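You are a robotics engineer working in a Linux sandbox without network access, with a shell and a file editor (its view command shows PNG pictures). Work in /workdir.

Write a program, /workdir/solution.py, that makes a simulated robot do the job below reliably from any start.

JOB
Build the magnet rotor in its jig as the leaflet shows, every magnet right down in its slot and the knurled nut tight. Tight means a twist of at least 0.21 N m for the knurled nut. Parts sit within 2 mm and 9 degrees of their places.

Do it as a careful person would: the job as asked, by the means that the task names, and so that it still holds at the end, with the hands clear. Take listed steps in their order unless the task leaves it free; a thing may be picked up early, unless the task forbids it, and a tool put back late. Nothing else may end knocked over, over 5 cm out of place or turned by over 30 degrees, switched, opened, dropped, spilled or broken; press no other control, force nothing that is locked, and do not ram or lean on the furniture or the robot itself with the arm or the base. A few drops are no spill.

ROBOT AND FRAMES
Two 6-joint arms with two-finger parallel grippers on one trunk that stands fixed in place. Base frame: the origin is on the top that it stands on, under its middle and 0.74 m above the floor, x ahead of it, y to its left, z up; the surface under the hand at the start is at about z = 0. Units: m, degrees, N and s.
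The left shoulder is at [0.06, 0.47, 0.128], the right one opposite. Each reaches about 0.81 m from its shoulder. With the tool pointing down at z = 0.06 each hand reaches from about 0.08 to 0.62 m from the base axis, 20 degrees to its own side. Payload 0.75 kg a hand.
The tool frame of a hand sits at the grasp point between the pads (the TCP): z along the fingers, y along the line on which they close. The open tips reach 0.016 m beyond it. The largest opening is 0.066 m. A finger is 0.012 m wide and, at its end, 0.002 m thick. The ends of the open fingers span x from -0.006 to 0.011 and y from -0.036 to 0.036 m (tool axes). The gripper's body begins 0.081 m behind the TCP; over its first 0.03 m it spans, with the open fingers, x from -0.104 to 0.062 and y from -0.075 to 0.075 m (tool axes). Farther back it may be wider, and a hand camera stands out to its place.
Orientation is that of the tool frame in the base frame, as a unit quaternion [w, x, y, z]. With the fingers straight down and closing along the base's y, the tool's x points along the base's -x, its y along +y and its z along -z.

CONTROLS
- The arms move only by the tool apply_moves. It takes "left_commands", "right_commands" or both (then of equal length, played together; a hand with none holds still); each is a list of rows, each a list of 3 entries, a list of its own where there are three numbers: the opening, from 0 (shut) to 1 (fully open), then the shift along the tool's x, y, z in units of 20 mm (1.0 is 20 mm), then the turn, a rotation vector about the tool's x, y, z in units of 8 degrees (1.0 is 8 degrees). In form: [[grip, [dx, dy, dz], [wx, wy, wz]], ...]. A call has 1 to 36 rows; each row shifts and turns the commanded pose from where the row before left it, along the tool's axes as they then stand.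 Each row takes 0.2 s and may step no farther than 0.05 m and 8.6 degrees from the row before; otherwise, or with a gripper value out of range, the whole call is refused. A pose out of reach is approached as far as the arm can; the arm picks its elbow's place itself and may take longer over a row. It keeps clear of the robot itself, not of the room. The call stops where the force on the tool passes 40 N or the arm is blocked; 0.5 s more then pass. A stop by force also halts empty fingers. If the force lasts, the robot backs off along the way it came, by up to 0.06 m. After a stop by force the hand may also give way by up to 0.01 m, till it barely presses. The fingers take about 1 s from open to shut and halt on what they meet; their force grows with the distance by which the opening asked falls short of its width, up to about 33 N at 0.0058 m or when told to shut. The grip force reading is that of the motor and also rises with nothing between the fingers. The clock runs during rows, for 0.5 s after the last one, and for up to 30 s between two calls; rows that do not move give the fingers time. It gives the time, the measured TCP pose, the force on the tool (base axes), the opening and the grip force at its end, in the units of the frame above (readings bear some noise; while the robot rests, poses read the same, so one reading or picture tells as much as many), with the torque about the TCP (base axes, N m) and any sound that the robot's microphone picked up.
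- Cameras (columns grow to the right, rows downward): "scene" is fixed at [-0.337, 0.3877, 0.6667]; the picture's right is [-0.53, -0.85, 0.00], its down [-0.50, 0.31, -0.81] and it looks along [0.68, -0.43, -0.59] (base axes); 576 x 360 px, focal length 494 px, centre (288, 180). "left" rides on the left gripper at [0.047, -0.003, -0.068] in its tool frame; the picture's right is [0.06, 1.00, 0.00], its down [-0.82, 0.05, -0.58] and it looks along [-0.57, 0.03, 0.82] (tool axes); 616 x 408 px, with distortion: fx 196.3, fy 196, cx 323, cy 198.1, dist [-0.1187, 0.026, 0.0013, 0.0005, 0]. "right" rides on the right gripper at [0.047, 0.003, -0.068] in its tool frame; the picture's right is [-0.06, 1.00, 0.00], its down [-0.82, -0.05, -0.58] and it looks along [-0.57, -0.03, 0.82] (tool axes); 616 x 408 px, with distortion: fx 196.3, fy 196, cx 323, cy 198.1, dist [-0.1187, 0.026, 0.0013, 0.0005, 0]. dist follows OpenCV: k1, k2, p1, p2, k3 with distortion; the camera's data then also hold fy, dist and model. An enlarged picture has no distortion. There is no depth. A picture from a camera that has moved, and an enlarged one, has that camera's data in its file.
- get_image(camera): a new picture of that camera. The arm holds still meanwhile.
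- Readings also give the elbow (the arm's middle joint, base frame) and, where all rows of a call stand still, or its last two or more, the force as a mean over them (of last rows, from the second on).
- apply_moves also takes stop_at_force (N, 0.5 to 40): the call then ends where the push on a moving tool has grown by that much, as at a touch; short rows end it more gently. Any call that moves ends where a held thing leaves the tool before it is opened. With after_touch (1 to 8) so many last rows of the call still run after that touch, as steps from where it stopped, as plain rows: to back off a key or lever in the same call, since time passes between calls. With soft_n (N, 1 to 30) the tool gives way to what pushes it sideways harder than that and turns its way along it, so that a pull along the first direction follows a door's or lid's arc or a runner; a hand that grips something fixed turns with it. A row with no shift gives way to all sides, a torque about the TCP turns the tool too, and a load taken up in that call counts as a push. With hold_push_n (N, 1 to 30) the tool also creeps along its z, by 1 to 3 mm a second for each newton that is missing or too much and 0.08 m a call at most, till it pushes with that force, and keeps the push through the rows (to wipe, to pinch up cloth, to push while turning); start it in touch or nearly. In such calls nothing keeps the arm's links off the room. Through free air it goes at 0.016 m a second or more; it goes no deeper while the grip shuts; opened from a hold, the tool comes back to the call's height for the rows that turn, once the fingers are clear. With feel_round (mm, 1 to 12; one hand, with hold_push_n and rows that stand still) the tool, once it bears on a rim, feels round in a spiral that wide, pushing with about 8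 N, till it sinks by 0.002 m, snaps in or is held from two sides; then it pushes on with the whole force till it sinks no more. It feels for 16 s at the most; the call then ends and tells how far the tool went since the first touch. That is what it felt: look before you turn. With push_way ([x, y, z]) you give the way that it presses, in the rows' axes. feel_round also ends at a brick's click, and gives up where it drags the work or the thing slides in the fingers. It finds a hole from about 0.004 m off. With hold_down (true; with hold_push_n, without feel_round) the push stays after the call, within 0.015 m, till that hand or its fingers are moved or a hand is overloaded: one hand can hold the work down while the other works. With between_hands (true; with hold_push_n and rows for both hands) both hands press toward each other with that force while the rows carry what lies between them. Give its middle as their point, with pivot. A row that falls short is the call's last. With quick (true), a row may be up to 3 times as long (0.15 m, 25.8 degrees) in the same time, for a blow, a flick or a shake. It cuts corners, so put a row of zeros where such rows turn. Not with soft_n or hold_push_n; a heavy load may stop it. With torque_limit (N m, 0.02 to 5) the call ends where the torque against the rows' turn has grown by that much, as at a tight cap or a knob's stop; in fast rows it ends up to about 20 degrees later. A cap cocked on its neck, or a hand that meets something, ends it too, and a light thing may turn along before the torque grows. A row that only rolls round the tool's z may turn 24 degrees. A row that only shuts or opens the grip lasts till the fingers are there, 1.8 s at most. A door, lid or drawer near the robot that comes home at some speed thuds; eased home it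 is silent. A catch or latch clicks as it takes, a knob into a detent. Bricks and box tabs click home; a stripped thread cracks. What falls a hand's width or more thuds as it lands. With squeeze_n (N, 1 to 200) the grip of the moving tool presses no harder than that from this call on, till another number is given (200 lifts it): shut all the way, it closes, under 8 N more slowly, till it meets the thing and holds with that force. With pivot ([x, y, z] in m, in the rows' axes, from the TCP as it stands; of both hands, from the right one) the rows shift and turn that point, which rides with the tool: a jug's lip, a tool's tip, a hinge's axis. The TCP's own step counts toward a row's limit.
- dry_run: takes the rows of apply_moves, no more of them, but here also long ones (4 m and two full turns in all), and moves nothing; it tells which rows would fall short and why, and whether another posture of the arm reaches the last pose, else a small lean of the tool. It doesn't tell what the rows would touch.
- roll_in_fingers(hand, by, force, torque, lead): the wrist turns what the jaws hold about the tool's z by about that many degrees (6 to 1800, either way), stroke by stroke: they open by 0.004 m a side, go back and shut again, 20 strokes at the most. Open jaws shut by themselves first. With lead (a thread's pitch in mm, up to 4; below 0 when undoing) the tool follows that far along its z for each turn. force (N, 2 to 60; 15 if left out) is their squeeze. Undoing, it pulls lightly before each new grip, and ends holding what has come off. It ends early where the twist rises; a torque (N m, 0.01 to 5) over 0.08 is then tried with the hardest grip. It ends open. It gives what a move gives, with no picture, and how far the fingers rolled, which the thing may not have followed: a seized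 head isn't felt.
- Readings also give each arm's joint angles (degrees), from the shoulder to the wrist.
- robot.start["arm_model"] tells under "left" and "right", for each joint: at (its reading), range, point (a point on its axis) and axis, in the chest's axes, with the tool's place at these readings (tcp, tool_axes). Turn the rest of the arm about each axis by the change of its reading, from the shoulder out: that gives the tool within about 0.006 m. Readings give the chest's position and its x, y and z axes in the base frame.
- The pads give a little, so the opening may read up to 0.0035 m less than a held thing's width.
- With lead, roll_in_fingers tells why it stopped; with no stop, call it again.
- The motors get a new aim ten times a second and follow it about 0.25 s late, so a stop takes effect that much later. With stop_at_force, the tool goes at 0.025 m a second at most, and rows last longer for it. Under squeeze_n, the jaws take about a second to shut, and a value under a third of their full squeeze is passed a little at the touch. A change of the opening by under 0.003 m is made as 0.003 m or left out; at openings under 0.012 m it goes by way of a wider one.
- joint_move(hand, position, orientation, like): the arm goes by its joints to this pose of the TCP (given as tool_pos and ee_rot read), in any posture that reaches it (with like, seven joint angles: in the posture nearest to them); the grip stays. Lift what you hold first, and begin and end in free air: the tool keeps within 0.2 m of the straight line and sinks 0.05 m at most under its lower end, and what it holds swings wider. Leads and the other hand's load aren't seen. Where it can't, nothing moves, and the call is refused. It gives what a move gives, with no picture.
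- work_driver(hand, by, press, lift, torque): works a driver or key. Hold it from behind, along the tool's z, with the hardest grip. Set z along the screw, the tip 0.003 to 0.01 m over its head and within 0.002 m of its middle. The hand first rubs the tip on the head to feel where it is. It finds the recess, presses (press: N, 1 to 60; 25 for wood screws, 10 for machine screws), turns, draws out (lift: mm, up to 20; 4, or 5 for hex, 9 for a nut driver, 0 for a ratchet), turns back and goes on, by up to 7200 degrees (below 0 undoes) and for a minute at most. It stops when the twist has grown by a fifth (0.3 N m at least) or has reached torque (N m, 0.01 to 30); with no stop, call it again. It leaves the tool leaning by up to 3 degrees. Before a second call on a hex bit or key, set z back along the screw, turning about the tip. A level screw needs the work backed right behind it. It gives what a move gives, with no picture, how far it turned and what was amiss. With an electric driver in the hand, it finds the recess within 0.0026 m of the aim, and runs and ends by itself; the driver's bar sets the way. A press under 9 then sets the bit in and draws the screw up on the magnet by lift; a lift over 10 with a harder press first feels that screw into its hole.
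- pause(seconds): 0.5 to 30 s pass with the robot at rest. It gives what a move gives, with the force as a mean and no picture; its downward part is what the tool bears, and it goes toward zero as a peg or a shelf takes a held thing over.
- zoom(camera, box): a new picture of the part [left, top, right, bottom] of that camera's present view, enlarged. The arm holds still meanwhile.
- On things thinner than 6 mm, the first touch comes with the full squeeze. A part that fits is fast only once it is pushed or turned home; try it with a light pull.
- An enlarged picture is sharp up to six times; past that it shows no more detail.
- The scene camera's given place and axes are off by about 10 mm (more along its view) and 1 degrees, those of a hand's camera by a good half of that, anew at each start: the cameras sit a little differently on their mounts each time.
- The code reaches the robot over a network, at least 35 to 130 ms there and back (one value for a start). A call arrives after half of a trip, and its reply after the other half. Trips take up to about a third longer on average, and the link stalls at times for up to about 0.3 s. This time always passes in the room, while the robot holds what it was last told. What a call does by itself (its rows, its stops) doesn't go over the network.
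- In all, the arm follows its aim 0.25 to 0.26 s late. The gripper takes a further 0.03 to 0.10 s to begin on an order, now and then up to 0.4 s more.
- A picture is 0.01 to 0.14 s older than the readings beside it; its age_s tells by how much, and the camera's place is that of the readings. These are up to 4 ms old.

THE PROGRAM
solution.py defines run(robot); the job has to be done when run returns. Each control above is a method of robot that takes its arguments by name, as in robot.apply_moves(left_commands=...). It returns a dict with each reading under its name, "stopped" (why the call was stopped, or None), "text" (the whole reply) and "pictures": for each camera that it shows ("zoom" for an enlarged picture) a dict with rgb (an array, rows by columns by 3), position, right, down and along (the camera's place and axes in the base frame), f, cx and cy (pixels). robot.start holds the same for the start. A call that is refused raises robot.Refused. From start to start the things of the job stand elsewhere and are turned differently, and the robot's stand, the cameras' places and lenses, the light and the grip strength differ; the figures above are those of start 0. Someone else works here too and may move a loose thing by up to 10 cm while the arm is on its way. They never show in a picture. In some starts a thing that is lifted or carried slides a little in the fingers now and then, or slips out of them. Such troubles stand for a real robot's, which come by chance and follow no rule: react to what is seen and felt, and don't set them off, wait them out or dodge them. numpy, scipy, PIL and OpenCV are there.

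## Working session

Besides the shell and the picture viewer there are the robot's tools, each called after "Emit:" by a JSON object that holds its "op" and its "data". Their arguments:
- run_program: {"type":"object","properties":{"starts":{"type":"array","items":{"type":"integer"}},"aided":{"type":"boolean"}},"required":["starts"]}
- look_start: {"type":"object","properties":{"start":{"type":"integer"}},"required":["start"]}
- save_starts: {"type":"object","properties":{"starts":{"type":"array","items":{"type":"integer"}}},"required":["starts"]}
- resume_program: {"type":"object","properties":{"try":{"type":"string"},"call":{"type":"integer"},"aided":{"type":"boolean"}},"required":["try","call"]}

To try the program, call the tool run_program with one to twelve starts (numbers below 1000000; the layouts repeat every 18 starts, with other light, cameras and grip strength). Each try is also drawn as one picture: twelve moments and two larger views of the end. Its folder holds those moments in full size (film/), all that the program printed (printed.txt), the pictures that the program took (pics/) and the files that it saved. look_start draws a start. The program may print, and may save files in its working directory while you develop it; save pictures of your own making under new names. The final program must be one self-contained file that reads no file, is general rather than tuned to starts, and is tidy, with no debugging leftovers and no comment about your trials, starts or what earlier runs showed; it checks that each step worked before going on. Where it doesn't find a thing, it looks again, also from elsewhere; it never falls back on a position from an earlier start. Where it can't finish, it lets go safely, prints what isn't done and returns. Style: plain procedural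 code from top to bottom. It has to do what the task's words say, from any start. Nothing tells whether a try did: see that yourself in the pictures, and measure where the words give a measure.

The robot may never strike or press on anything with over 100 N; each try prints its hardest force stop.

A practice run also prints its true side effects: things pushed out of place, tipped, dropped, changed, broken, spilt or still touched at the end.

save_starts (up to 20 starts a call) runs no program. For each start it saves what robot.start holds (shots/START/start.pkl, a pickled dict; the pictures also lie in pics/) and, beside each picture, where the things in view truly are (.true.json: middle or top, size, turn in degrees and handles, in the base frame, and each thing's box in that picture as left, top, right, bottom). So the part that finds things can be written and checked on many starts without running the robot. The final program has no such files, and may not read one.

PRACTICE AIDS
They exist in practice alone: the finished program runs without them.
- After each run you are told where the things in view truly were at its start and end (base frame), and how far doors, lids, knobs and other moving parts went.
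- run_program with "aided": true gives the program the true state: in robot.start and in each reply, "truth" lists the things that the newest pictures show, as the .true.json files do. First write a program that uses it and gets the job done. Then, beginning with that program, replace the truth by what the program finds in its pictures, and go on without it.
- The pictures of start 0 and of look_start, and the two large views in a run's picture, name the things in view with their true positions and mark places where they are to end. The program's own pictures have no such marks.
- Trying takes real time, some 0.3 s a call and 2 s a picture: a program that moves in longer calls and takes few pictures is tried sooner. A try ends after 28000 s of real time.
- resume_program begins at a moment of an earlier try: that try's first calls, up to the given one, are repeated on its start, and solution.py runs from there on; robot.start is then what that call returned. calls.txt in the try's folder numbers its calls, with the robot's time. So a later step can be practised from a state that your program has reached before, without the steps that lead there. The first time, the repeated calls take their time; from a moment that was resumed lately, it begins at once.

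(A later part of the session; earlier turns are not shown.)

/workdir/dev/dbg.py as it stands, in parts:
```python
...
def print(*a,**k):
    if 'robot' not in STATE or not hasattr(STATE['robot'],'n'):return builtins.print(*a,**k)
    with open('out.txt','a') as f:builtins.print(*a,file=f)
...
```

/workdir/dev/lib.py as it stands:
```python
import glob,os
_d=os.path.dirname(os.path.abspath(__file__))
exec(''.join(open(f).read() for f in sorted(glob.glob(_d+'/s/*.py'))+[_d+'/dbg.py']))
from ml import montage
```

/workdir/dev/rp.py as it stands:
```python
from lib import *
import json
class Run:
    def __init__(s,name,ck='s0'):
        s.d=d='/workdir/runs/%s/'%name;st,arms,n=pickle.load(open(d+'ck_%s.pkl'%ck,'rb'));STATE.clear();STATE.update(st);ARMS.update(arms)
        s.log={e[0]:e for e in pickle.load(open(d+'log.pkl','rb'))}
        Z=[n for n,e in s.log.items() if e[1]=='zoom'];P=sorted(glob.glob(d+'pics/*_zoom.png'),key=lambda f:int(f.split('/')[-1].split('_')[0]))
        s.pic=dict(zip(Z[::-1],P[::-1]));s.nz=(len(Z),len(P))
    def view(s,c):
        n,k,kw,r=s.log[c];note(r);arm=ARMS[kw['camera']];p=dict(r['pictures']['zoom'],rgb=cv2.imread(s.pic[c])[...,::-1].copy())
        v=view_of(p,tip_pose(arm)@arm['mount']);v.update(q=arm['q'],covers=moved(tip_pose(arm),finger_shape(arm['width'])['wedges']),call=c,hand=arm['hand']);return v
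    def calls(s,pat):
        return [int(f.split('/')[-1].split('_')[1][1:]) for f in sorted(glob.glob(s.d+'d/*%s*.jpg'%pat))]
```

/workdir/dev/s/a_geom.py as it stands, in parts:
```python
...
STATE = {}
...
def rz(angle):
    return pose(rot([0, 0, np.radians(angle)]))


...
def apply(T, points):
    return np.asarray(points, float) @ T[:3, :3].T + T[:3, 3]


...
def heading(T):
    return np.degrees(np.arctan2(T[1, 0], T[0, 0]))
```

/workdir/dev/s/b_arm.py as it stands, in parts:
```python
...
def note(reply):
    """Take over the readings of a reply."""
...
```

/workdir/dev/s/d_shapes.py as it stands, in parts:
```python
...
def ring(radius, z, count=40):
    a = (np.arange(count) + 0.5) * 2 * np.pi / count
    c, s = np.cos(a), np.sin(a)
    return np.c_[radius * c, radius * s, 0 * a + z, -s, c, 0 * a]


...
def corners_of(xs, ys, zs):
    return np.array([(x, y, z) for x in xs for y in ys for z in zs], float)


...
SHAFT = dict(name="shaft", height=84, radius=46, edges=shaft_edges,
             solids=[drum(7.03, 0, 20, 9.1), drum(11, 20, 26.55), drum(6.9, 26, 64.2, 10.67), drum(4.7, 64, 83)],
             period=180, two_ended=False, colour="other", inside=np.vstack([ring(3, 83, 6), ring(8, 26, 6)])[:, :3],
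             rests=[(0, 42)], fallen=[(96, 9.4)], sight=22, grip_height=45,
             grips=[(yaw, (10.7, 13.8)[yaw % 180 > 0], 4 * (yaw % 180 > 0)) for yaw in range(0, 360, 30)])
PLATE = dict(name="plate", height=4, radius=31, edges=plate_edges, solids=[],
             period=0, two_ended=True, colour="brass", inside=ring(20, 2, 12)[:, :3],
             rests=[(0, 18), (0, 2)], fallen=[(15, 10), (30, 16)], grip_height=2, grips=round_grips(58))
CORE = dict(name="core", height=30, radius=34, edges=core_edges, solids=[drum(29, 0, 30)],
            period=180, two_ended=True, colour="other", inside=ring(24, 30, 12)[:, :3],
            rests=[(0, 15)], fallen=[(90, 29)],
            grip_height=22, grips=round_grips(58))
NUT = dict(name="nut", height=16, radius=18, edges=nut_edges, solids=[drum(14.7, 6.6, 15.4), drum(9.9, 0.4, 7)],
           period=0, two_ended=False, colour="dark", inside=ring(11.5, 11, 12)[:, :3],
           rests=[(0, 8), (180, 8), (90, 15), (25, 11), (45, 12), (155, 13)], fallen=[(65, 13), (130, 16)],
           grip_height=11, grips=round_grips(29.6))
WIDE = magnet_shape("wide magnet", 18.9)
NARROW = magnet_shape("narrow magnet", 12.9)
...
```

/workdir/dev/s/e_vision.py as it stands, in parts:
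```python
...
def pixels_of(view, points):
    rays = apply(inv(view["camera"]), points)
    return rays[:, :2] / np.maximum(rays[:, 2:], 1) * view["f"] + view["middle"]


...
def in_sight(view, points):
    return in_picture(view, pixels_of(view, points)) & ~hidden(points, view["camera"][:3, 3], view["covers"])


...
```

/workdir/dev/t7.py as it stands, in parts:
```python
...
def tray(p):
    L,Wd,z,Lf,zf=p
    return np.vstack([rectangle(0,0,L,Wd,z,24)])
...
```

Emit:
{"op": "run_program", "data": {"starts": [108,112,114,115,123,111,120,117,124,125], "aided": true}}

```text
start 108: the program ran to its end; ended at 683 s after 345 calls; force stops 0; side effects: none; picture: runs/039_start108/film.png
truly, at the start (base frame, m): rotor shaft middle [0.216, -0.08, 0.042], turned -101.0 degrees; brass end plate middle [0.35, 0.309, 0.018], turned -90.0 degrees; brass end plate middle [0.35, 0.221, 0.018], turned -90.0 degrees; slotted rotor core middle [0.436, 0.269, 0.015], turned -115.0 degrees; wide magnet middle [0.343, -0.109, 0.019], turned -90.0 degrees; wide magnet middle [0.343, -0.153, 0.019], turned -90.0 degrees; wide magnet middle [0.343, -0.197, 0.019], turned -90.0 degrees; wide magnet middle [0.343, -0.241, 0.019], turned -90.0 degrees; narrow magnet middle [0.283, -0.109, 0.019], turned -90.0 degrees; narrow magnet middle [0.283, -0.153, 0.019], turned -90.0 degrees; narrow magnet middle [0.283, -0.197, 0.019], turned -90.0 degrees; narrow magnet middle [0.283, -0.241, 0.019], turned -90.0 degrees; knurled nut middle [0.266, 0.314, 0.008], turned 48.0 degrees; leaflet middle [0.552, -0.047, 0.133], turned -74.0 degrees
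truly, at the end (base frame, m): rotor shaft middle [0.213, -0.116, 0.009], turned 113.0 degrees; brass end plate middle [0.342, 0.319, 0.018], turned -85.0 degrees; brass end plate middle [0.35, 0.221, 0.018], turned -90.0 degrees; slotted rotor core middle [0.358, 0.141, 0.015], turned -119.0 degrees; wide magnet middle [0.305, -0.015, 0.014], turned 91.0 degrees; wide magnet middle [0.343, -0.153, 0.019], turned -90.0 degrees; wide magnet middle [0.343, -0.197, 0.019], turned -90.0 degrees; wide magnet middle [0.342, -0.226, 0.017], turned -14.0 degrees; narrow magnet middle [0.283, -0.109, 0.019], turned -90.0 degrees; narrow magnet middle [0.306, 0.011, 0.011], turned -111.0 degrees; narrow magnet middle [0.295, -0.129, 0.017], turned -18.0 degrees; narrow magnet middle [0.283, -0.241, 0.019], turned -90.0 degrees; knurled nut middle [0.265, 0.315, 0.008], turned 49.0 degrees
CHECKPOINT s1 call 344 t 676.4
[345 683s] ALL DONE

start 112: the program ran to its end; ended at 629 s after 327 calls; force stops 0; side effects: none; picture: runs/039_start112/film.png
truly, at the start (base frame, m): rotor shaft middle [0.331, 0.246, 0.042], turned 83.0 degrees; brass end plate middle [0.25, 0.309, 0.018], turned -90.0 degrees; brass end plate middle [0.25, 0.221, 0.018], turned -90.0 degrees; slotted rotor core middle [0.042, 0.286, 0.015], turned 149.0 degrees; wide magnet middle [0.243, -0.109, 0.019], turned -90.0 degrees; wide magnet middle [0.243, -0.153, 0.019], turned -90.0 degrees; wide magnet middle [0.243, -0.197, 0.019], turned -90.0 degrees; wide magnet middle [0.243, -0.241, 0.019], turned -90.0 degrees; narrow magnet middle [0.183, -0.109, 0.019], turned -90.0 degrees; narrow magnet middle [0.183, -0.153, 0.019], turned -90.0 degrees; narrow magnet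 middle [0.183, -0.197, 0.019], turned -90.0 degrees; narrow magnet middle [0.183, -0.241, 0.019], turned -90.0 degrees; knurled nut middle [0.137, 0.079, 0.012], turned -42.0 degrees; leaflet middle [0.515, 0.069, 0.133], turned -93.0 degrees
truly, at the end (base frame, m): rotor shaft middle [0.194, 0.174, 0.009], turned 17.0 degrees; brass end plate middle [0.203, 0.313, 0.006], turned -78.0 degrees; brass end plate middle [0.244, 0.176, 0.006], turned -117.0 degrees; slotted rotor core middle [0.036, 0.185, 0.015], turned 56.0 degrees; wide magnet middle [0.219, -0.07, 0.016], turned -85.0 degrees; wide magnet middle [0.243, -0.153, 0.019], turned -90.0 degrees; wide magnet middle [0.243, -0.197, 0.019], turned -90.0 degrees; wide magnet middle [0.243, -0.238, 0.021], turned -92.0 degrees; narrow magnet middle [0.155, -0.109, 0.017], turned 17.0 degrees; narrow magnet middle [0.183, -0.241, 0.019], turned -90.0 degrees; knurled nut middle [0.137, 0.079, 0.012], turned -42.0 degrees
CHECKPOINT s1 call 326 t 621.5
[327 629s] ALL DONE

start 114: the program ran to its end; ended at 604 s after 318 calls; force stops 0; side effects: none; picture: runs/039_start114/film.png
truly, at the start (base frame, m): rotor shaft middle [0.358, 0.019, 0.042], turned -21.0 degrees; brass end plate middle [0.35, 0.309, 0.018], turned -90.0 degrees; brass end plate middle [0.35, 0.221, 0.018], turned -90.0 degrees; slotted rotor core middle [0.242, 0.447, 0.015], turned -65.0 degrees; wide magnet middle [0.343, -0.109, 0.019], turned -90.0 degrees; wide magnet middle [0.343, -0.153, 0.019], turned -90.0 degrees; wide magnet middle [0.343, -0.197, 0.019], turned -90.0 degrees; wide magnet middle [0.343, -0.241, 0.019], turned -90.0 degrees; narrow magnet middle [0.283, -0.109,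 0.019], turned -90.0 degrees; narrow magnet middle [0.283, -0.153, 0.019], turned -90.0 degrees; narrow magnet middle [0.283, -0.197, 0.019], turned -90.0 degrees; narrow magnet middle [0.283, -0.241, 0.019], turned -90.0 degrees; knurled nut middle [0.211, 0.156, 0.015], turned 130.0 degrees; leaflet middle [0.607, -0.035, 0.133], turned -94.0 degrees
truly, at the end (base frame, m): rotor shaft middle [0.421, 0.114, 0.009], turned 155.0 degrees; brass end plate middle [0.342, 0.318, 0.018], turned -98.0 degrees; brass end plate middle [0.35, 0.221, 0.018], turned -90.0 degrees; slotted rotor core middle [0.252, 0.462, 0.015], turned -62.0 degrees; wide magnet middle [0.322, -0.046, 0.015], turned -90.0 degrees; wide magnet middle [0.343, -0.153, 0.019], turned -90.0 degrees; wide magnet middle [0.343, -0.197, 0.019], turned -90.0 degrees; wide magnet middle [0.343, -0.241, 0.019], turned -90.0 degrees; narrow magnet middle [0.283, -0.109, 0.019], turned -90.0 degrees; narrow magnet middle [0.287, -0.032, 0.007], turned 179.0 degrees; narrow magnet middle [0.283, -0.208, 0.017], turned 10.0 degrees; narrow magnet middle [0.283, -0.241, 0.019], turned -90.0 degrees; knurled nut middle [0.211, 0.156, 0.015], turned 130.0 degrees
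CHECKPOINT s1 call 317 t 596.9
[318 604s] ALL DONE

start 115: the program ran to its end; ended at 597 s after 309 calls; force stops 0; side effects: none; picture: runs/039_start115/film.png
truly, at the start (base frame, m): rotor shaft middle [0.33, 0.121, 0.042], turned 23.0 degrees; brass end plate middle [0.3, 0.309, 0.018], turned -90.0 degrees; brass end plate middle [0.3, 0.221, 0.018], turned -90.0 degrees; slotted rotor core middle [0.356, 0.425, 0.015], turned 98.0 degrees; wide magnet middle [0.293, -0.109, 0.019], turned -90.0 degrees; wide magnet middle [0.293, -0.153, 0.019], turned -90.0 degrees; wide magnet middle [0.293, -0.197, 0.019], turned -90.0 degrees; wide magnet middle [0.293, -0.241, 0.019], turned -90.0 degrees; narrow magnet middle [0.233, -0.109, 0.019], turned -90.0 degrees; narrow magnet middle [0.233, -0.153, 0.019], turned -90.0 degrees; narrow magnet middle [0.233, -0.197, 0.019], turned -90.0 degrees; narrow magnet middle [0.233, -0.241, 0.019], turned -90.0 degrees; knurled nut middle [0.257, 0.206, 0.011], turned 89.0 degrees; leaflet middle [0.497, 0.045, 0.133], turned -87.0 degrees
truly, at the end (base frame, m): rotor shaft middle [0.298, 0.17, 0.011], turned 48.0 degrees; brass end plate middle [0.253, 0.11, 0.009], turned -91.0 degrees; brass end plate middle [0.3, 0.222, 0.018], turned -92.0 degrees; slotted rotor core middle [0.301, 0.448, 0.015], turned 98.0 degrees; wide magnet middle [0.25, -0.012, 0.008], turned 180.0 degrees; wide magnet middle [0.293, -0.153, 0.019], turned -90.0 degrees; wide magnet middle [0.293, -0.197, 0.019], turned -90.0 degrees; wide magnet middle [0.292, -0.241, 0.019], turned -90.0 degrees; narrow magnet middle [0.233, -0.109, 0.019], turned -90.0 degrees; narrow magnet middle [0.21, -0.063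, 0.005], turned -10.0 degrees; narrow magnet middle [0.24, -0.173, 0.021], turned 172.0 degrees; narrow magnet middle [0.233, -0.241, 0.019], turned -90.0 degrees; knurled nut middle [0.249, 0.21, 0.008], turned 76.0 degrees
CHECKPOINT s1 call 308 t 589.4
[309 596s] ALL DONE

start 123: the program ran to its end; ended at 231 s after 129 calls; force stops 0; side effects: none; picture: runs/039_start123/film.png
truly, at the start (base frame, m): rotor shaft middle [0.053, 0.072, 0.042], turned -52.0 degrees; brass end plate middle [0.25, 0.359, 0.018], turned -90.0 degrees; brass end plate middle [0.25, 0.271, 0.018], turned -90.0 degrees; slotted rotor core middle [0.205, 0.483, 0.015], turned 97.0 degrees; wide magnet middle [0.243, -0.059, 0.019], turned -90.0 degrees; wide magnet middle [0.243, -0.103, 0.019], turned -90.0 degrees; wide magnet middle [0.243, -0.147, 0.019], turned -90.0 degrees; wide magnet middle [0.243, -0.191, 0.019], turned -90.0 degrees; narrow magnet middle [0.183, -0.059, 0.019], turned -90.0 degrees; narrow magnet middle [0.183, -0.103, 0.019], turned -90.0 degrees; narrow magnet middle [0.183, -0.147, 0.019], turned -90.0 degrees; narrow magnet middle [0.183, -0.191, 0.019], turned -90.0 degrees; knurled nut middle [0.063, 0.151, 0.008], turned 106.0 degrees; leaflet middle [0.472, 0.18, 0.133], turned -94.0 degrees
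truly, at the end (base frame, m): rotor shaft middle [0.053, 0.072, 0.042], turned -52.0 degrees; brass end plate middle [0.25, 0.359, 0.018], turned -90.0 degrees; brass end plate middle [0.25, 0.271, 0.018], turned -90.0 degrees; slotted rotor core middle [0.205, 0.483, 0.015], turned 97.0 degrees; wide magnet middle [0.243, -0.059, 0.019], turned -90.0 degrees; wide magnet middle [0.243, -0.103, 0.019], turned -90.0 degrees; wide magnet middle [0.243, -0.147, 0.019], turned -90.0 degrees; wide magnet middle [0.243, -0.191, 0.019], turned -90.0 degrees; narrow magnet middle [0.183, -0.059, 0.019], turned -90.0 degrees; narrow magnet middle [0.183, -0.103, 0.019], turned -90.0 degrees; narrow magnet middle [0.183, -0.147, 0.019], turned -90.0 degrees; narrow magnet middle [0.183, -0.191, 0.019], turned -90.0 degrees; knurled nut middle [0.063, 0.151, 0.008], turned 106.0 degrees; leaflet middle [0.472, 0.18, 0.133], turned -94.0 degrees
Refused: it found no way there; nothing moved

start 111: the program ran to its end; ended at 609 s after 331 calls; force stops 0; side effects: none; picture: runs/039_start111/film.png
truly, at the start (base frame, m): rotor shaft middle [0.422, 0.081, 0.042], turned 126.0 degrees; brass end plate middle [0.35, 0.359, 0.018], turned -90.0 degrees; brass end plate middle [0.35, 0.271, 0.018], turned -90.0 degrees; slotted rotor core middle [0.069, 0.273, 0.015], turned 5.0 degrees; wide magnet middle [0.343, -0.059, 0.019], turned -90.0 degrees; wide magnet middle [0.343, -0.103, 0.019], turned -90.0 degrees; wide magnet middle [0.343, -0.147, 0.019], turned -90.0 degrees; wide magnet middle [0.343, -0.191, 0.019], turned -90.0 degrees; narrow magnet middle [0.283, -0.059, 0.019], turned -90.0 degrees; narrow magnet middle [0.283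, -0.103, 0.019], turned -90.0 degrees; narrow magnet middle [0.283, -0.147, 0.019], turned -90.0 degrees; narrow magnet middle [0.283, -0.191, 0.019], turned -90.0 degrees; knurled nut middle [0.228, 0.188, 0.008], turned -145.0 degrees; leaflet middle [0.607, 0.118, 0.133], turned -92.0 degrees
truly, at the end (base frame, m): rotor shaft middle [0.358, 0.139, 0.009], turned -56.0 degrees; brass end plate middle [0.35, 0.359, 0.018], turned -90.0 degrees; brass end plate middle [0.35, 0.271, 0.018], turned -90.0 degrees; slotted rotor core middle [0.172, 0.181, 0.015], turned 5.0 degrees; wide magnet middle [0.316, -0.012, 0.005], turned 170.0 degrees; wide magnet middle [0.343, -0.103, 0.019], turned -90.0 degrees; wide magnet middle [0.343, -0.147, 0.019], turned -90.0 degrees; wide magnet middle [0.343, -0.191, 0.019], turned -90.0 degrees; narrow magnet middle [0.283, -0.059, 0.019], turned -90.0 degrees; narrow magnet middle [0.296, -0.016, 0.006], turned 1.0 degrees; narrow magnet middle [0.279, -0.127, 0.021], turned 165.0 degrees; narrow magnet middle [0.283, -0.191, 0.019], turned -90.0 degrees; knurled nut middle [0.254, 0.147, 0.016], turned -143.0 degrees
CHECKPOINT s1 call 329 t 600.7
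[331 609s] ALL DONE

start 120: the program ran to its end; ended at 523 s after 297 calls; force stops 0; side effects: none; picture: runs/039_start120/film.png
truly, at the start (base frame, m): rotor shaft middle [0.143, 0.366, 0.042], turned 66.0 degrees; brass end plate middle [0.3, 0.309, 0.018], turned -90.0 degrees; brass end plate middle [0.3, 0.221, 0.018], turned -90.0 degrees; slotted rotor core middle [0.36, 0.009, 0.015], turned 51.0 degrees; wide magnet middle [0.293, -0.109, 0.019], turned -90.0 degrees; wide magnet middle [0.293, -0.153, 0.019], turned -90.0 degrees; wide magnet middle [0.293, -0.197, 0.019], turned -90.0 degrees; wide magnet middle [0.293, -0.241, 0.019], turned -90.0 degrees; narrow magnet middle [0.233, -0.109, 0.019], turned -90.0 degrees; narrow magnet middle [0.233, -0.153, 0.019], turned -90.0 degrees; narrow magnet middle [0.233, -0.197, 0.019], turned -90.0 degrees; narrow magnet middle [0.233, -0.241, 0.019], turned -90.0 degrees; knurled nut middle [0.174, 0.109, 0.008], turned 18.0 degrees; leaflet middle [0.541, 0.079, 0.133], turned -86.0 degrees
truly, at the end (base frame, m): 
CHECKPOINT s1 call 297 t 522.5
[297 522s] ALL DONE

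start 117: the program ran to its end; ended at 687 s after 340 calls; force stops 0; side effects: none; picture: runs/039_start117/film.png
truly, at the start (base frame, m): rotor shaft middle [0.126, -0.036, 0.042], turned 27.0 degrees; brass end plate middle [0.35, 0.309, 0.018], turned -90.0 degrees; brass end plate middle [0.35, 0.221, 0.018], turned -90.0 degrees; slotted rotor core middle [0.266, 0.421, 0.015], turned 22.0 degrees; wide magnet middle [0.343, -0.109, 0.019], turned -90.0 degrees; wide magnet middle [0.343, -0.153, 0.019], turned -90.0 degrees; wide magnet middle [0.343, -0.197, 0.019], turned -90.0 degrees; wide magnet middle [0.343, -0.241, 0.019], turned -90.0 degrees; narrow magnet middle [0.283, -0.109, 0.019], turned -90.0 degrees; narrow magnet middle [0.283, -0.153, 0.019], turned -90.0 degrees; narrow magnet middle [0.283, -0.197, 0.019], turned -90.0 degrees; narrow magnet middle [0.283, -0.241, 0.019], turned -90.0 degrees; knurled nut middle [0.213, 0.133, 0.008], turned -127.0 degrees; leaflet middle [0.507, 0.138, 0.133], turned -89.0 degrees
truly, at the end (base frame, m): rotor shaft middle [0.17, 0.075, 0.009], turned 27.0 degrees; brass end plate middle [0.36, 0.299, 0.018], turned -78.0 degrees; brass end plate middle [0.35, 0.221, 0.018], turned -90.0 degrees; slotted rotor core middle [0.298, 0.132, 0.019], turned 16.0 degrees; wide magnet middle [0.329, -0.121, 0.017], turned 170.0 degrees; wide magnet middle [0.343, -0.153, 0.019], turned -90.0 degrees; wide magnet middle [0.343, -0.197, 0.019], turned -90.0 degrees; wide magnet middle [0.343, -0.241, 0.019], turned -89.0 degrees; narrow magnet middle [0.283, -0.109, 0.019], turned -90.0 degrees; narrow magnet middle [0.261, 0.032, 0.011], turned -150.0 degrees; narrow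 magnet middle [0.317, -0.184, 0.017], turned -68.0 degrees; narrow magnet middle [0.283, -0.241, 0.019], turned -90.0 degrees; knurled nut middle [0.012, 0.264, 0.015], turned -69.0 degrees; leaflet middle [0.507, 0.138, 0.133], turned -89.0 degrees
CHECKPOINT s1 call 339 t 679.1
[340 687s] ALL DONE

start 124: the program ran to its end; ended at 631 s after 330 calls; force stops 0; side effects: none; picture: runs/039_start124/film.png
truly, at the start (base frame, m): rotor shaft middle [0.382, 0.041, 0.042], turned 90.0 degrees; brass end plate middle [0.35, 0.309, 0.018], turned -90.0 degrees; brass end plate middle [0.35, 0.221, 0.018], turned -90.0 degrees; slotted rotor core middle [0.305, 0.475, 0.015], turned 176.0 degrees; wide magnet middle [0.343, -0.109, 0.019], turned -90.0 degrees; wide magnet middle [0.343, -0.153, 0.019], turned -90.0 degrees; wide magnet middle [0.343, -0.197, 0.019], turned -90.0 degrees; wide magnet middle [0.343, -0.241, 0.019], turned -90.0 degrees; narrow magnet middle [0.283, -0.109, 0.019], turned -90.0 degrees; narrow magnet middle [0.283, -0.153, 0.019], turned -90.0 degrees; narrow magnet middle [0.283, -0.197, 0.019], turned -90.0 degrees; narrow magnet middle [0.283, -0.241, 0.019], turned -90.0 degrees; knurled nut middle [0.18, 0.261, 0.008], turned -170.0 degrees; leaflet middle [0.556, 0.12, 0.133], turned -93.0 degrees
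truly, at the end (base frame, m): rotor shaft middle [0.361, 0.041, 0.042], turned 88.0 degrees; brass end plate middle [0.309, 0.174, 0.006], turned -83.0 degrees; brass end plate middle [0.351, 0.221, 0.018], turned -91.0 degrees; slotted rotor core middle [0.304, 0.475, 0.015], turned 176.0 degrees; wide magnet middle [0.364, 0.066, 0.003], turned 7.0 degrees; wide magnet middle [0.343, -0.153, 0.019], turned -90.0 degrees; wide magnet middle [0.343, -0.197, 0.019], turned -90.0 degrees; wide magnet middle [0.32, -0.222, 0.017], turned -148.0 degrees; narrow magnet middle [0.283, -0.109, 0.019], turned -90.0 degrees; narrow magnet middle [0.277, -0.061, 0.003], turned 105.0 degrees; narrow magnet middle [0.288, -0.135, 0.029], turned -89.0 degrees; narrow magnet middle [0.283, -0.241, 0.019], turned -90.0 degrees; knurled nut middle [0.208, 0.341, 0.008], turned -171.0 degrees
CHECKPOINT s1 call 329 t 626.3
[330 631s] ALL DONE

start 125: the program ran to its end; ended at 664 s after 338 calls; force stops 0; side effects: none; picture: runs/039_start125/film.png
truly, at the start (base frame, m): rotor shaft middle [0.184, 0.376, 0.042], turned -107.0 degrees; brass end plate middle [0.35, 0.309, 0.018], turned -90.0 degrees; brass end plate middle [0.35, 0.221, 0.018], turned -90.0 degrees; slotted rotor core middle [0.353, 0.47, 0.015], turned -151.0 degrees; wide magnet middle [0.343, -0.109, 0.019], turned -90.0 degrees; wide magnet middle [0.343, -0.153, 0.019], turned -90.0 degrees; wide magnet middle [0.343, -0.197, 0.019], turned -90.0 degrees; wide magnet middle [0.343, -0.241, 0.019], turned -90.0 degrees; narrow magnet middle [0.283, -0.109, 0.019], turned -90.0 degrees; narrow magnet middle [0.283, -0.153, 0.019], turned -90.0 degrees; narrow magnet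 middle [0.283, -0.197, 0.019], turned -90.0 degrees; narrow magnet middle [0.283, -0.241, 0.019], turned -90.0 degrees; knurled nut middle [0.177, 0.286, 0.008], turned 159.0 degrees
truly, at the end (base frame, m): rotor shaft middle [0.241, 0.111, 0.009], turned -73.0 degrees; brass end plate middle [0.317, 0.333, 0.01], turned -88.0 degrees; brass end plate middle [0.35, 0.221, 0.018], turned -90.0 degrees; slotted rotor core middle [0.353, 0.47, 0.015], turned -151.0 degrees; wide magnet middle [0.308, -0.045, 0.01], turned 87.0 degrees; wide magnet middle [0.343, -0.153, 0.019], turned -90.0 degrees; wide magnet middle [0.343, -0.197, 0.019], turned -90.0 degrees; wide magnet middle [0.335, -0.235, 0.017], turned -171.0 degrees; narrow magnet middle [0.283, -0.109, 0.019], turned -90.0 degrees; narrow magnet middle [0.321, 0.286, 0.009], turned -174.0 degrees; narrow magnet middle [0.272, -0.163, 0.017], turned -136.0 degrees; narrow magnet middle [0.283, -0.241, 0.019], turned -90.0 degrees; knurled nut middle [0.461, 0.119, 0.008], turned 171.0 degrees
CHECKPOINT s1 call 337 t 656.9
[338 664s] ALL DONE
```

```bash
cd /workdir/dev; for d in ../runs/039_*; do echo $d $(grep -h "ERR\|stopped:" $d/out.txt | cut -c1-90 | tr '\n' ';'); done; tail -22 ../runs/039_start123/out.txt | cut -c1-170; grep -h "magnet \[\|shaft \[\|plate \[\|nut \[\|core \[" ../runs/039_*/out.txt | grep -v "dropped\|confirm" | awk '{print $3,$NF}' | sort | uniq -c | awk '{printf "%s:%s x%s, ",$2,$3,$1}'
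```

```text
../runs/039_start108
../runs/039_start111
../runs/039_start112
../runs/039_start114
../runs/039_start115 ERR core Mishap("the core isn't where it was");
../runs/039_start117
../runs/039_start120 ERR shaft Mishap("the fingers didn't get round the shaft");
../runs/039_start123
../runs/039_start124 ERR nut Mishap("the nut isn't where it was");
../runs/039_start125 ERR core Mishap("the fingers didn't get round the core");
       ~~~~~~^^^^^^^^^^^^^^^^^^^^^^^^^^^^^^^^^^^^^^^^^^^^^^^^^^^^^^^^^^^^^^^^^^^^^^^^^^^
  File "solution.py", line 820, in travel
    rise(arm)
    ~~~~^^^^^
  File "solution.py", line 815, in rise
    joint_move(arm, arm["command"])
    ~~~~~~~~~~^^^^^^^^^^^^^^^^^^^^^
  File "solution.py", line 227, in joint_move
    note(STATE["robot"].joint_move(hand=arm["hand"], position=(T[:3, 3] / 1000).tolist(),
         ~~~~~~~~~~~~~~~~~~~~~~~~~^^^^^^^^^^^^^^^^^^^^^^^^^^^^^^^^^^^^^^^^^^^^^^^^^^^^^^^
                                   orientation=[w, x, y, z]))
                                   ^^^^^^^^^^^^^^^^^^^^^^^^^
  File "solution.py", line 1513, in g
    s.n+=1;r=f(**kw)
             ~^^^^^^
    return self._answer()
           ~~~~~~~~~~~~^^
Refused: it found no way there; nothing moved

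brass:0 x20, brass:14 x1, brass:16 x1, brass:21 x3, brass:8 x2, brass:9 x1, knurled:0 x9, knurled:180 x3, knurled:23 x1, knurled:35 x2, knurled:90 x3, narrow:1 x1, narrow:77 x1, narrow:80 x1, narrow:90 x13, rotor:0 x11, rotor:90 x1, rotor:96 x6, slotted:0 x16, slotted:180 x1, slotted:9 x1, wide:0 x1, wide:113 x1, wide:51 x1, wide:57 x1, wide:67 x1, wide:81 x1, wide:90 x6, 
```

```bash
cd /workdir/dev; cat > ds.py <<'E'
from rp import *
SHP={'ro':SHAFT,'br':PLATE,'sl':CORE,'kn':NUT,'wi':WIDE,'na':NARROW}
RUNS=['039_start%d'%n for n in (108,111,112,114,115,117,120,124,125)]
def load(name):
    r=Run(name);D=pickle.load(open(r.d+'drops.pkl','rb'));S=r.calls('survey');r.W=D['W'];r.sets=[]
    for s in D['sets']:
        r.sets.append(dict(truth=[dict(t,c=apply(r.W,1000*np.array(t['centre'])),shape=SHP.get(t['name'][:2])) for t in s['truth']],
            survey=[c for c in S if s['survey'][0]<c<=s['survey'][1]],
            close=[(dict(t,c=apply(r.W,1000*np.array(t['centre'])),shape=SHP[t['name'][:2]]),[c for c in range(n+1,m+1) if c in r.pic]) for t,n,m in s['close']]))
    r.tray=D['tray'][0],[c for c in range(D['tray'][1]+1,D['tray'][2]+1) if c in r.pic]
    return r
E
python - <<'E'
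from ds import *
ims=[]
for name in RUNS:
    r=load(name)
    cl=[x for s in r.sets for x in s['close']]
    pick=[[x for x in cl if x[0]['name'][:2]==k] for k in ('ro','kn','wi','na')]
    sel=[pick[0][0],pick[0][-1],pick[1][0],pick[2][0] if pick[2] else pick[1][-1],pick[3][0] if pick[3] else pick[1][-1]]
    for t,cs in sel:
        im=r.view(cs[0])['rgb'];h,w=im.shape[:2];ims.append(cv2.resize(im[:,w//2-h//2:w//2+h//2] if w>h else im,(160,160),interpolation=cv2.INTER_AREA))
g=np.hstack([np.vstack(ims[i*5:i*5+5]) for i in range(len(RUNS))]);cv2.imwrite('/workdir/m1.png',g[...,::-1])
E
```

```text
Traceback (most recent call last):
  File "<stdin>", line 9, in <module>
  File "/workdir/dev/rp.py", line 10, in view
    n,k,kw,r=s.log[c];note(r);arm=ARMS[kw['camera']];p=dict(r['pictures']['zoom'],rgb=cv2.imread(s.pic[c])[...,::-1].copy())
                      ~~~~^^^
  File "<string>", line 150, in note
KeyError: 'left_tool_pos'
```

View /workdir/m1.png

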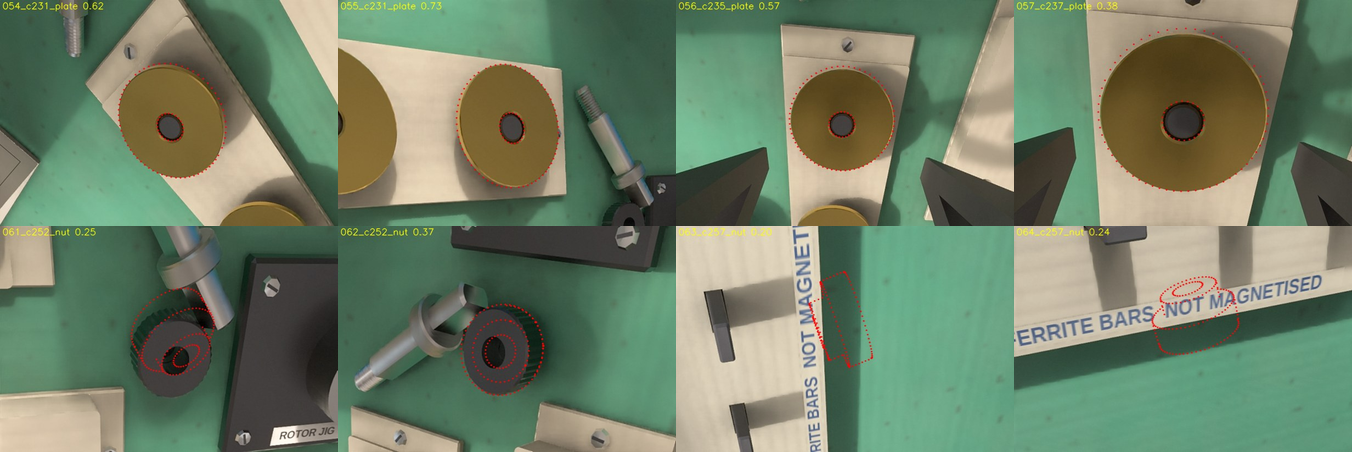

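```bash
cd /workdir/dev; python - <<'E'
s=open('rp.py').read()
s=s.replace("n,k,kw,r=s.log[c];note(r);","n,k,kw,r=s.log[c];note(next(s.log[i][3] for i in range(c,-1,-1) if i in s.log and 'left_tool_pos' in s.log[i][3]));")
open('rp.py','w').write(s)
E
python - <<'E' && echo ok
from ds import *
ims=[]
for name in RUNS:
    r=load(name)
    cl=[x for s in r.sets for x in s['close']]
    pick=[[x for x in cl if x[0]['name'][:2]==k] for k in ('ro','kn','wi','na')]
    sel=[pick[0][0],pick[0][-1],pick[1][0],pick[2][0] if pick[2] else pick[1][-1],pick[3][0] if pick[3] else pick[1][-1]]
    for t,cs in sel:
        im=r.view(cs[0])['rgb'];h,w=im.shape[:2];ims.append(cv2.resize(im[:,w//2-h//2:w//2+h//2] if w>h else im,(160,160),interpolation=cv2.INTER_AREA))
g=np.hstack([np.vstack(ims[i*5:i*5+5]) for i in range(len(RUNS))]);cv2.imwrite('/workdir/m1.png',g[...,::-1])
E
```

```text
ok
```

View /workdir/m1.png

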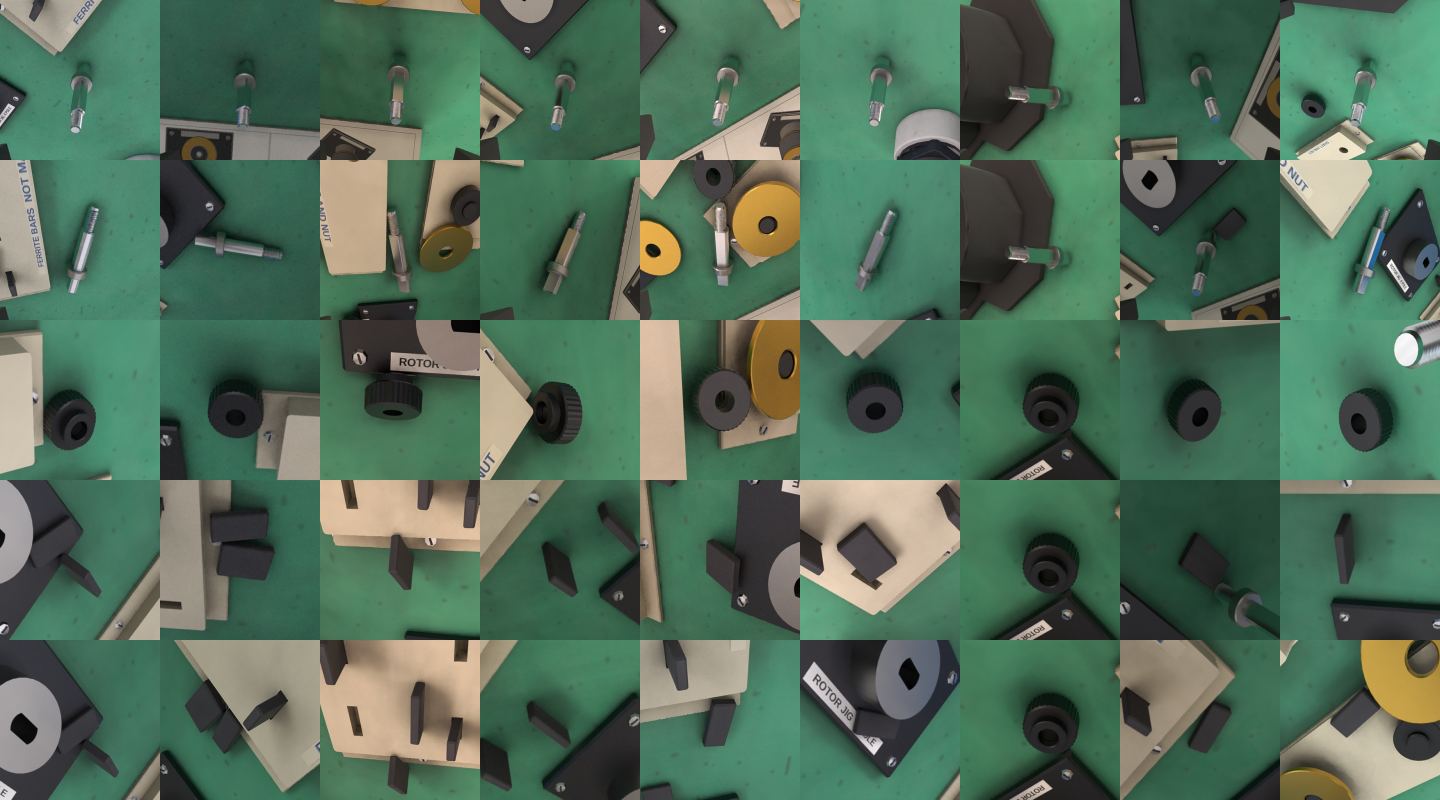

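```bash
cd /workdir/dev; cat > t12.py <<'E'
from ds import *
def feat(v,P):
    P=P[in_sight(v,P)];x,y=np.int32(np.round(pixels_of(v,P))).T
    c=cv2.GaussianBlur(np.float32(v['rgb']),(0,0),1.2)[y,x]+8;l=np.log(c)
    return np.c_[c[:,1]-8,l[:,1]-(l[:,0]+l[:,2])/2,l[:,0]-l[:,2]]
for name in RUNS:
    r=load(name);s=r.sets[0];J=STATE['jig'];J=J if heading(J)<0 else J@rz(180);O=J@rz(90)
    out={}
    for c in s['survey']+[c for _,cs in s['close'] for c in cs]+r.tray[1]:
        v=r.view(c);h=v['hand'][0]
        def add(k,P):out.setdefault((k,h),[]).append(feat(v,P))
        for t in s['truth']:
            k=t['name'][:2]
            if k=='kn' and t['tilt']%180==0:add('dark',t['c']+ring(8,7,8)[:,:3])
            if k in('wi','na'):add('dark',t['c']+corners_of([0],[-3,0,3],[8,10]))
            if k=='sl':add('core',t['c']+ring(19,15,16)[:,:3])
            if k=='br':add('brass',t['c']+ring(19,2,16)[:,:3])
        add('wood',apply(r.tray[0],corners_of(range(-80,81,8),[-8,0,8],[15])));add('wood',apply(O,corners_of(range(50,80,5),[210,215,220],[10])))
        add('table',apply(O,corners_of(range(-130,-70,15),range(-200,100,20),[0])));add('table',apply(O,corners_of(range(110,140,15),range(-200,100,20),[0])))
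    for h in 'lr':
        print(name[4:],h,*['%s G%3d-%3d a%5.2f %5.2f w%5.2f %5.2f|'%(k[:2],*np.percentile(np.vstack(out[k,h]),[8,92],axis=0).T.ravel()) for k in ('table','wood','dark','core') if (k,h) in out and len(np.vstack(out[k,h]))>5])
E
python t12.py
```

```text
start108 l ta G104-147 a 0.32  0.39 w-0.38 -0.29| wo G164-189 a 0.02  0.03 w 0.15  0.16| da G 48- 69 a-0.04 -0.02 w-0.11 -0.05| co G 44-132 a-0.03 -0.01 w-0.09 -0.05|
start108 r ta G111-150 a 0.31  0.39 w-0.39 -0.30| wo G157-182 a 0.01  0.02 w 0.11  0.12| da G 44- 72 a-0.05 -0.02 w-0.07 -0.01| co G 98-138 a 0.00  0.17 w-0.19 -0.06|
start111 l ta G 85-131 a 0.33  0.40 w-0.41 -0.32| wo G137-153 a 0.02  0.03 w 0.13  0.15| da G 36- 54 a-0.05  0.00 w-0.09 -0.04| co G 19-129 a-0.04 -0.01 w-0.10 -0.07|
start111 r ta G 93-126 a 0.37  0.43 w-0.38 -0.29| wo G137-163 a 0.05  0.05 w 0.15  0.17| da G 37- 62 a-0.01  0.01 w-0.04  0.03|
start112 l ta G 85-133 a 0.34  0.41 w-0.22 -0.14| wo G133-153 a 0.03  0.04 w 0.31  0.32| co G 35-124 a-0.04 -0.02 w-0.00  0.11|
start112 r ta G107-148 a 0.32  0.40 w-0.21 -0.12| wo G139-193 a 0.01  0.02 w 0.31  0.34| da G 37- 77 a-0.05 -0.03 w 0.12  0.20|
start114 l ta G 91-137 a 0.37  0.43 w-0.29 -0.21| wo G158-176 a 0.04  0.05 w 0.26  0.28| da G 40- 61 a-0.02  0.00 w 0.07  0.12| co G 65-121 a-0.02 -0.00 w 0.05  0.07|
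start114 r ta G 91-134 a 0.37  0.43 w-0.30 -0.23| wo G137-165 a 0.04  0.05 w 0.23  0.25| da G 39- 61 a-0.02  0.01 w 0.02  0.10|
start115 l ta G 93-141 a 0.30  0.38 w-0.25 -0.13| wo G153-171 a 0.01  0.01 w 0.27  0.29| da G 56- 66 a-0.05 -0.03 w 0.10  0.13| co G 38-139 a-0.04 -0.02 w 0.01  0.07|
start115 r ta G111-150 a 0.33  0.39 w-0.36 -0.29| wo G160-186 a 0.03  0.03 w 0.14  0.15| da G 48- 78 a-0.03 -0.01 w-0.05  0.02|
start117 l ta G 89-148 a 0.31  0.39 w-0.39 -0.28| wo G104-131 a 0.01  0.02 w 0.18  0.20| da G 51- 61 a-0.06 -0.04 w-0.08 -0.05| co G 21-140 a-0.05  0.03 w-0.14 -0.06|
start117 r ta G101-166 a 0.31  0.39 w-0.31 -0.20| wo G164-214 a 0.01  0.01 w 0.22  0.23| da G 46- 79 a-0.06 -0.03 w 0.03  0.12| co G 94-151 a-0.02  0.24 w-0.16  0.03|
start120 l ta G 63-134 a 0.08  0.44 w-0.26 -0.05| wo G136-155 a 0.03  0.04 w 0.31  0.33| da G 37- 56 a-0.04 -0.01 w-0.00  0.15| co G 54-108 a-0.03  0.01 w-0.43  0.10|
start120 r ta G 74-130 a 0.35  0.44 w-0.27 -0.17| wo G128-159 a 0.03  0.05 w 0.27  0.29| da G 36- 58 a-0.03  0.01 w 0.08  0.17| co G 53- 95 a-0.02  0.03 w 0.07  0.12|
start124 l ta G 76-118 a 0.36  0.42 w-0.35 -0.27| wo G 66-121 a 0.03  0.04 w 0.22  0.24| da G 36- 51 a-0.03 -0.01 w-0.03  0.00| co G 13-110 a-0.02  0.04 w-0.10 -0.01|
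start124 r ta G 96-142 a 0.35  0.40 w-0.30 -0.23| wo G148-179 a 0.03  0.04 w 0.21  0.23| da G 36- 68 a-0.03  0.00 w 0.03  0.13|
start125 l ta G112-157 a 0.34  0.41 w-0.37 -0.26| wo G183-209 a 0.04  0.04 w 0.16  0.16| da G 46- 74 a-0.02 -0.01 w-0.11 -0.02| co G 79-149 a-0.01  0.00 w-0.08 -0.05|
start125 r ta G 99-142 a 0.33  0.40 w-0.36 -0.26| wo G140-167 a 0.03  0.03 w 0.16  0.18| da G 45- 69 a-0.03 -0.01 w-0.03  0.01|
```

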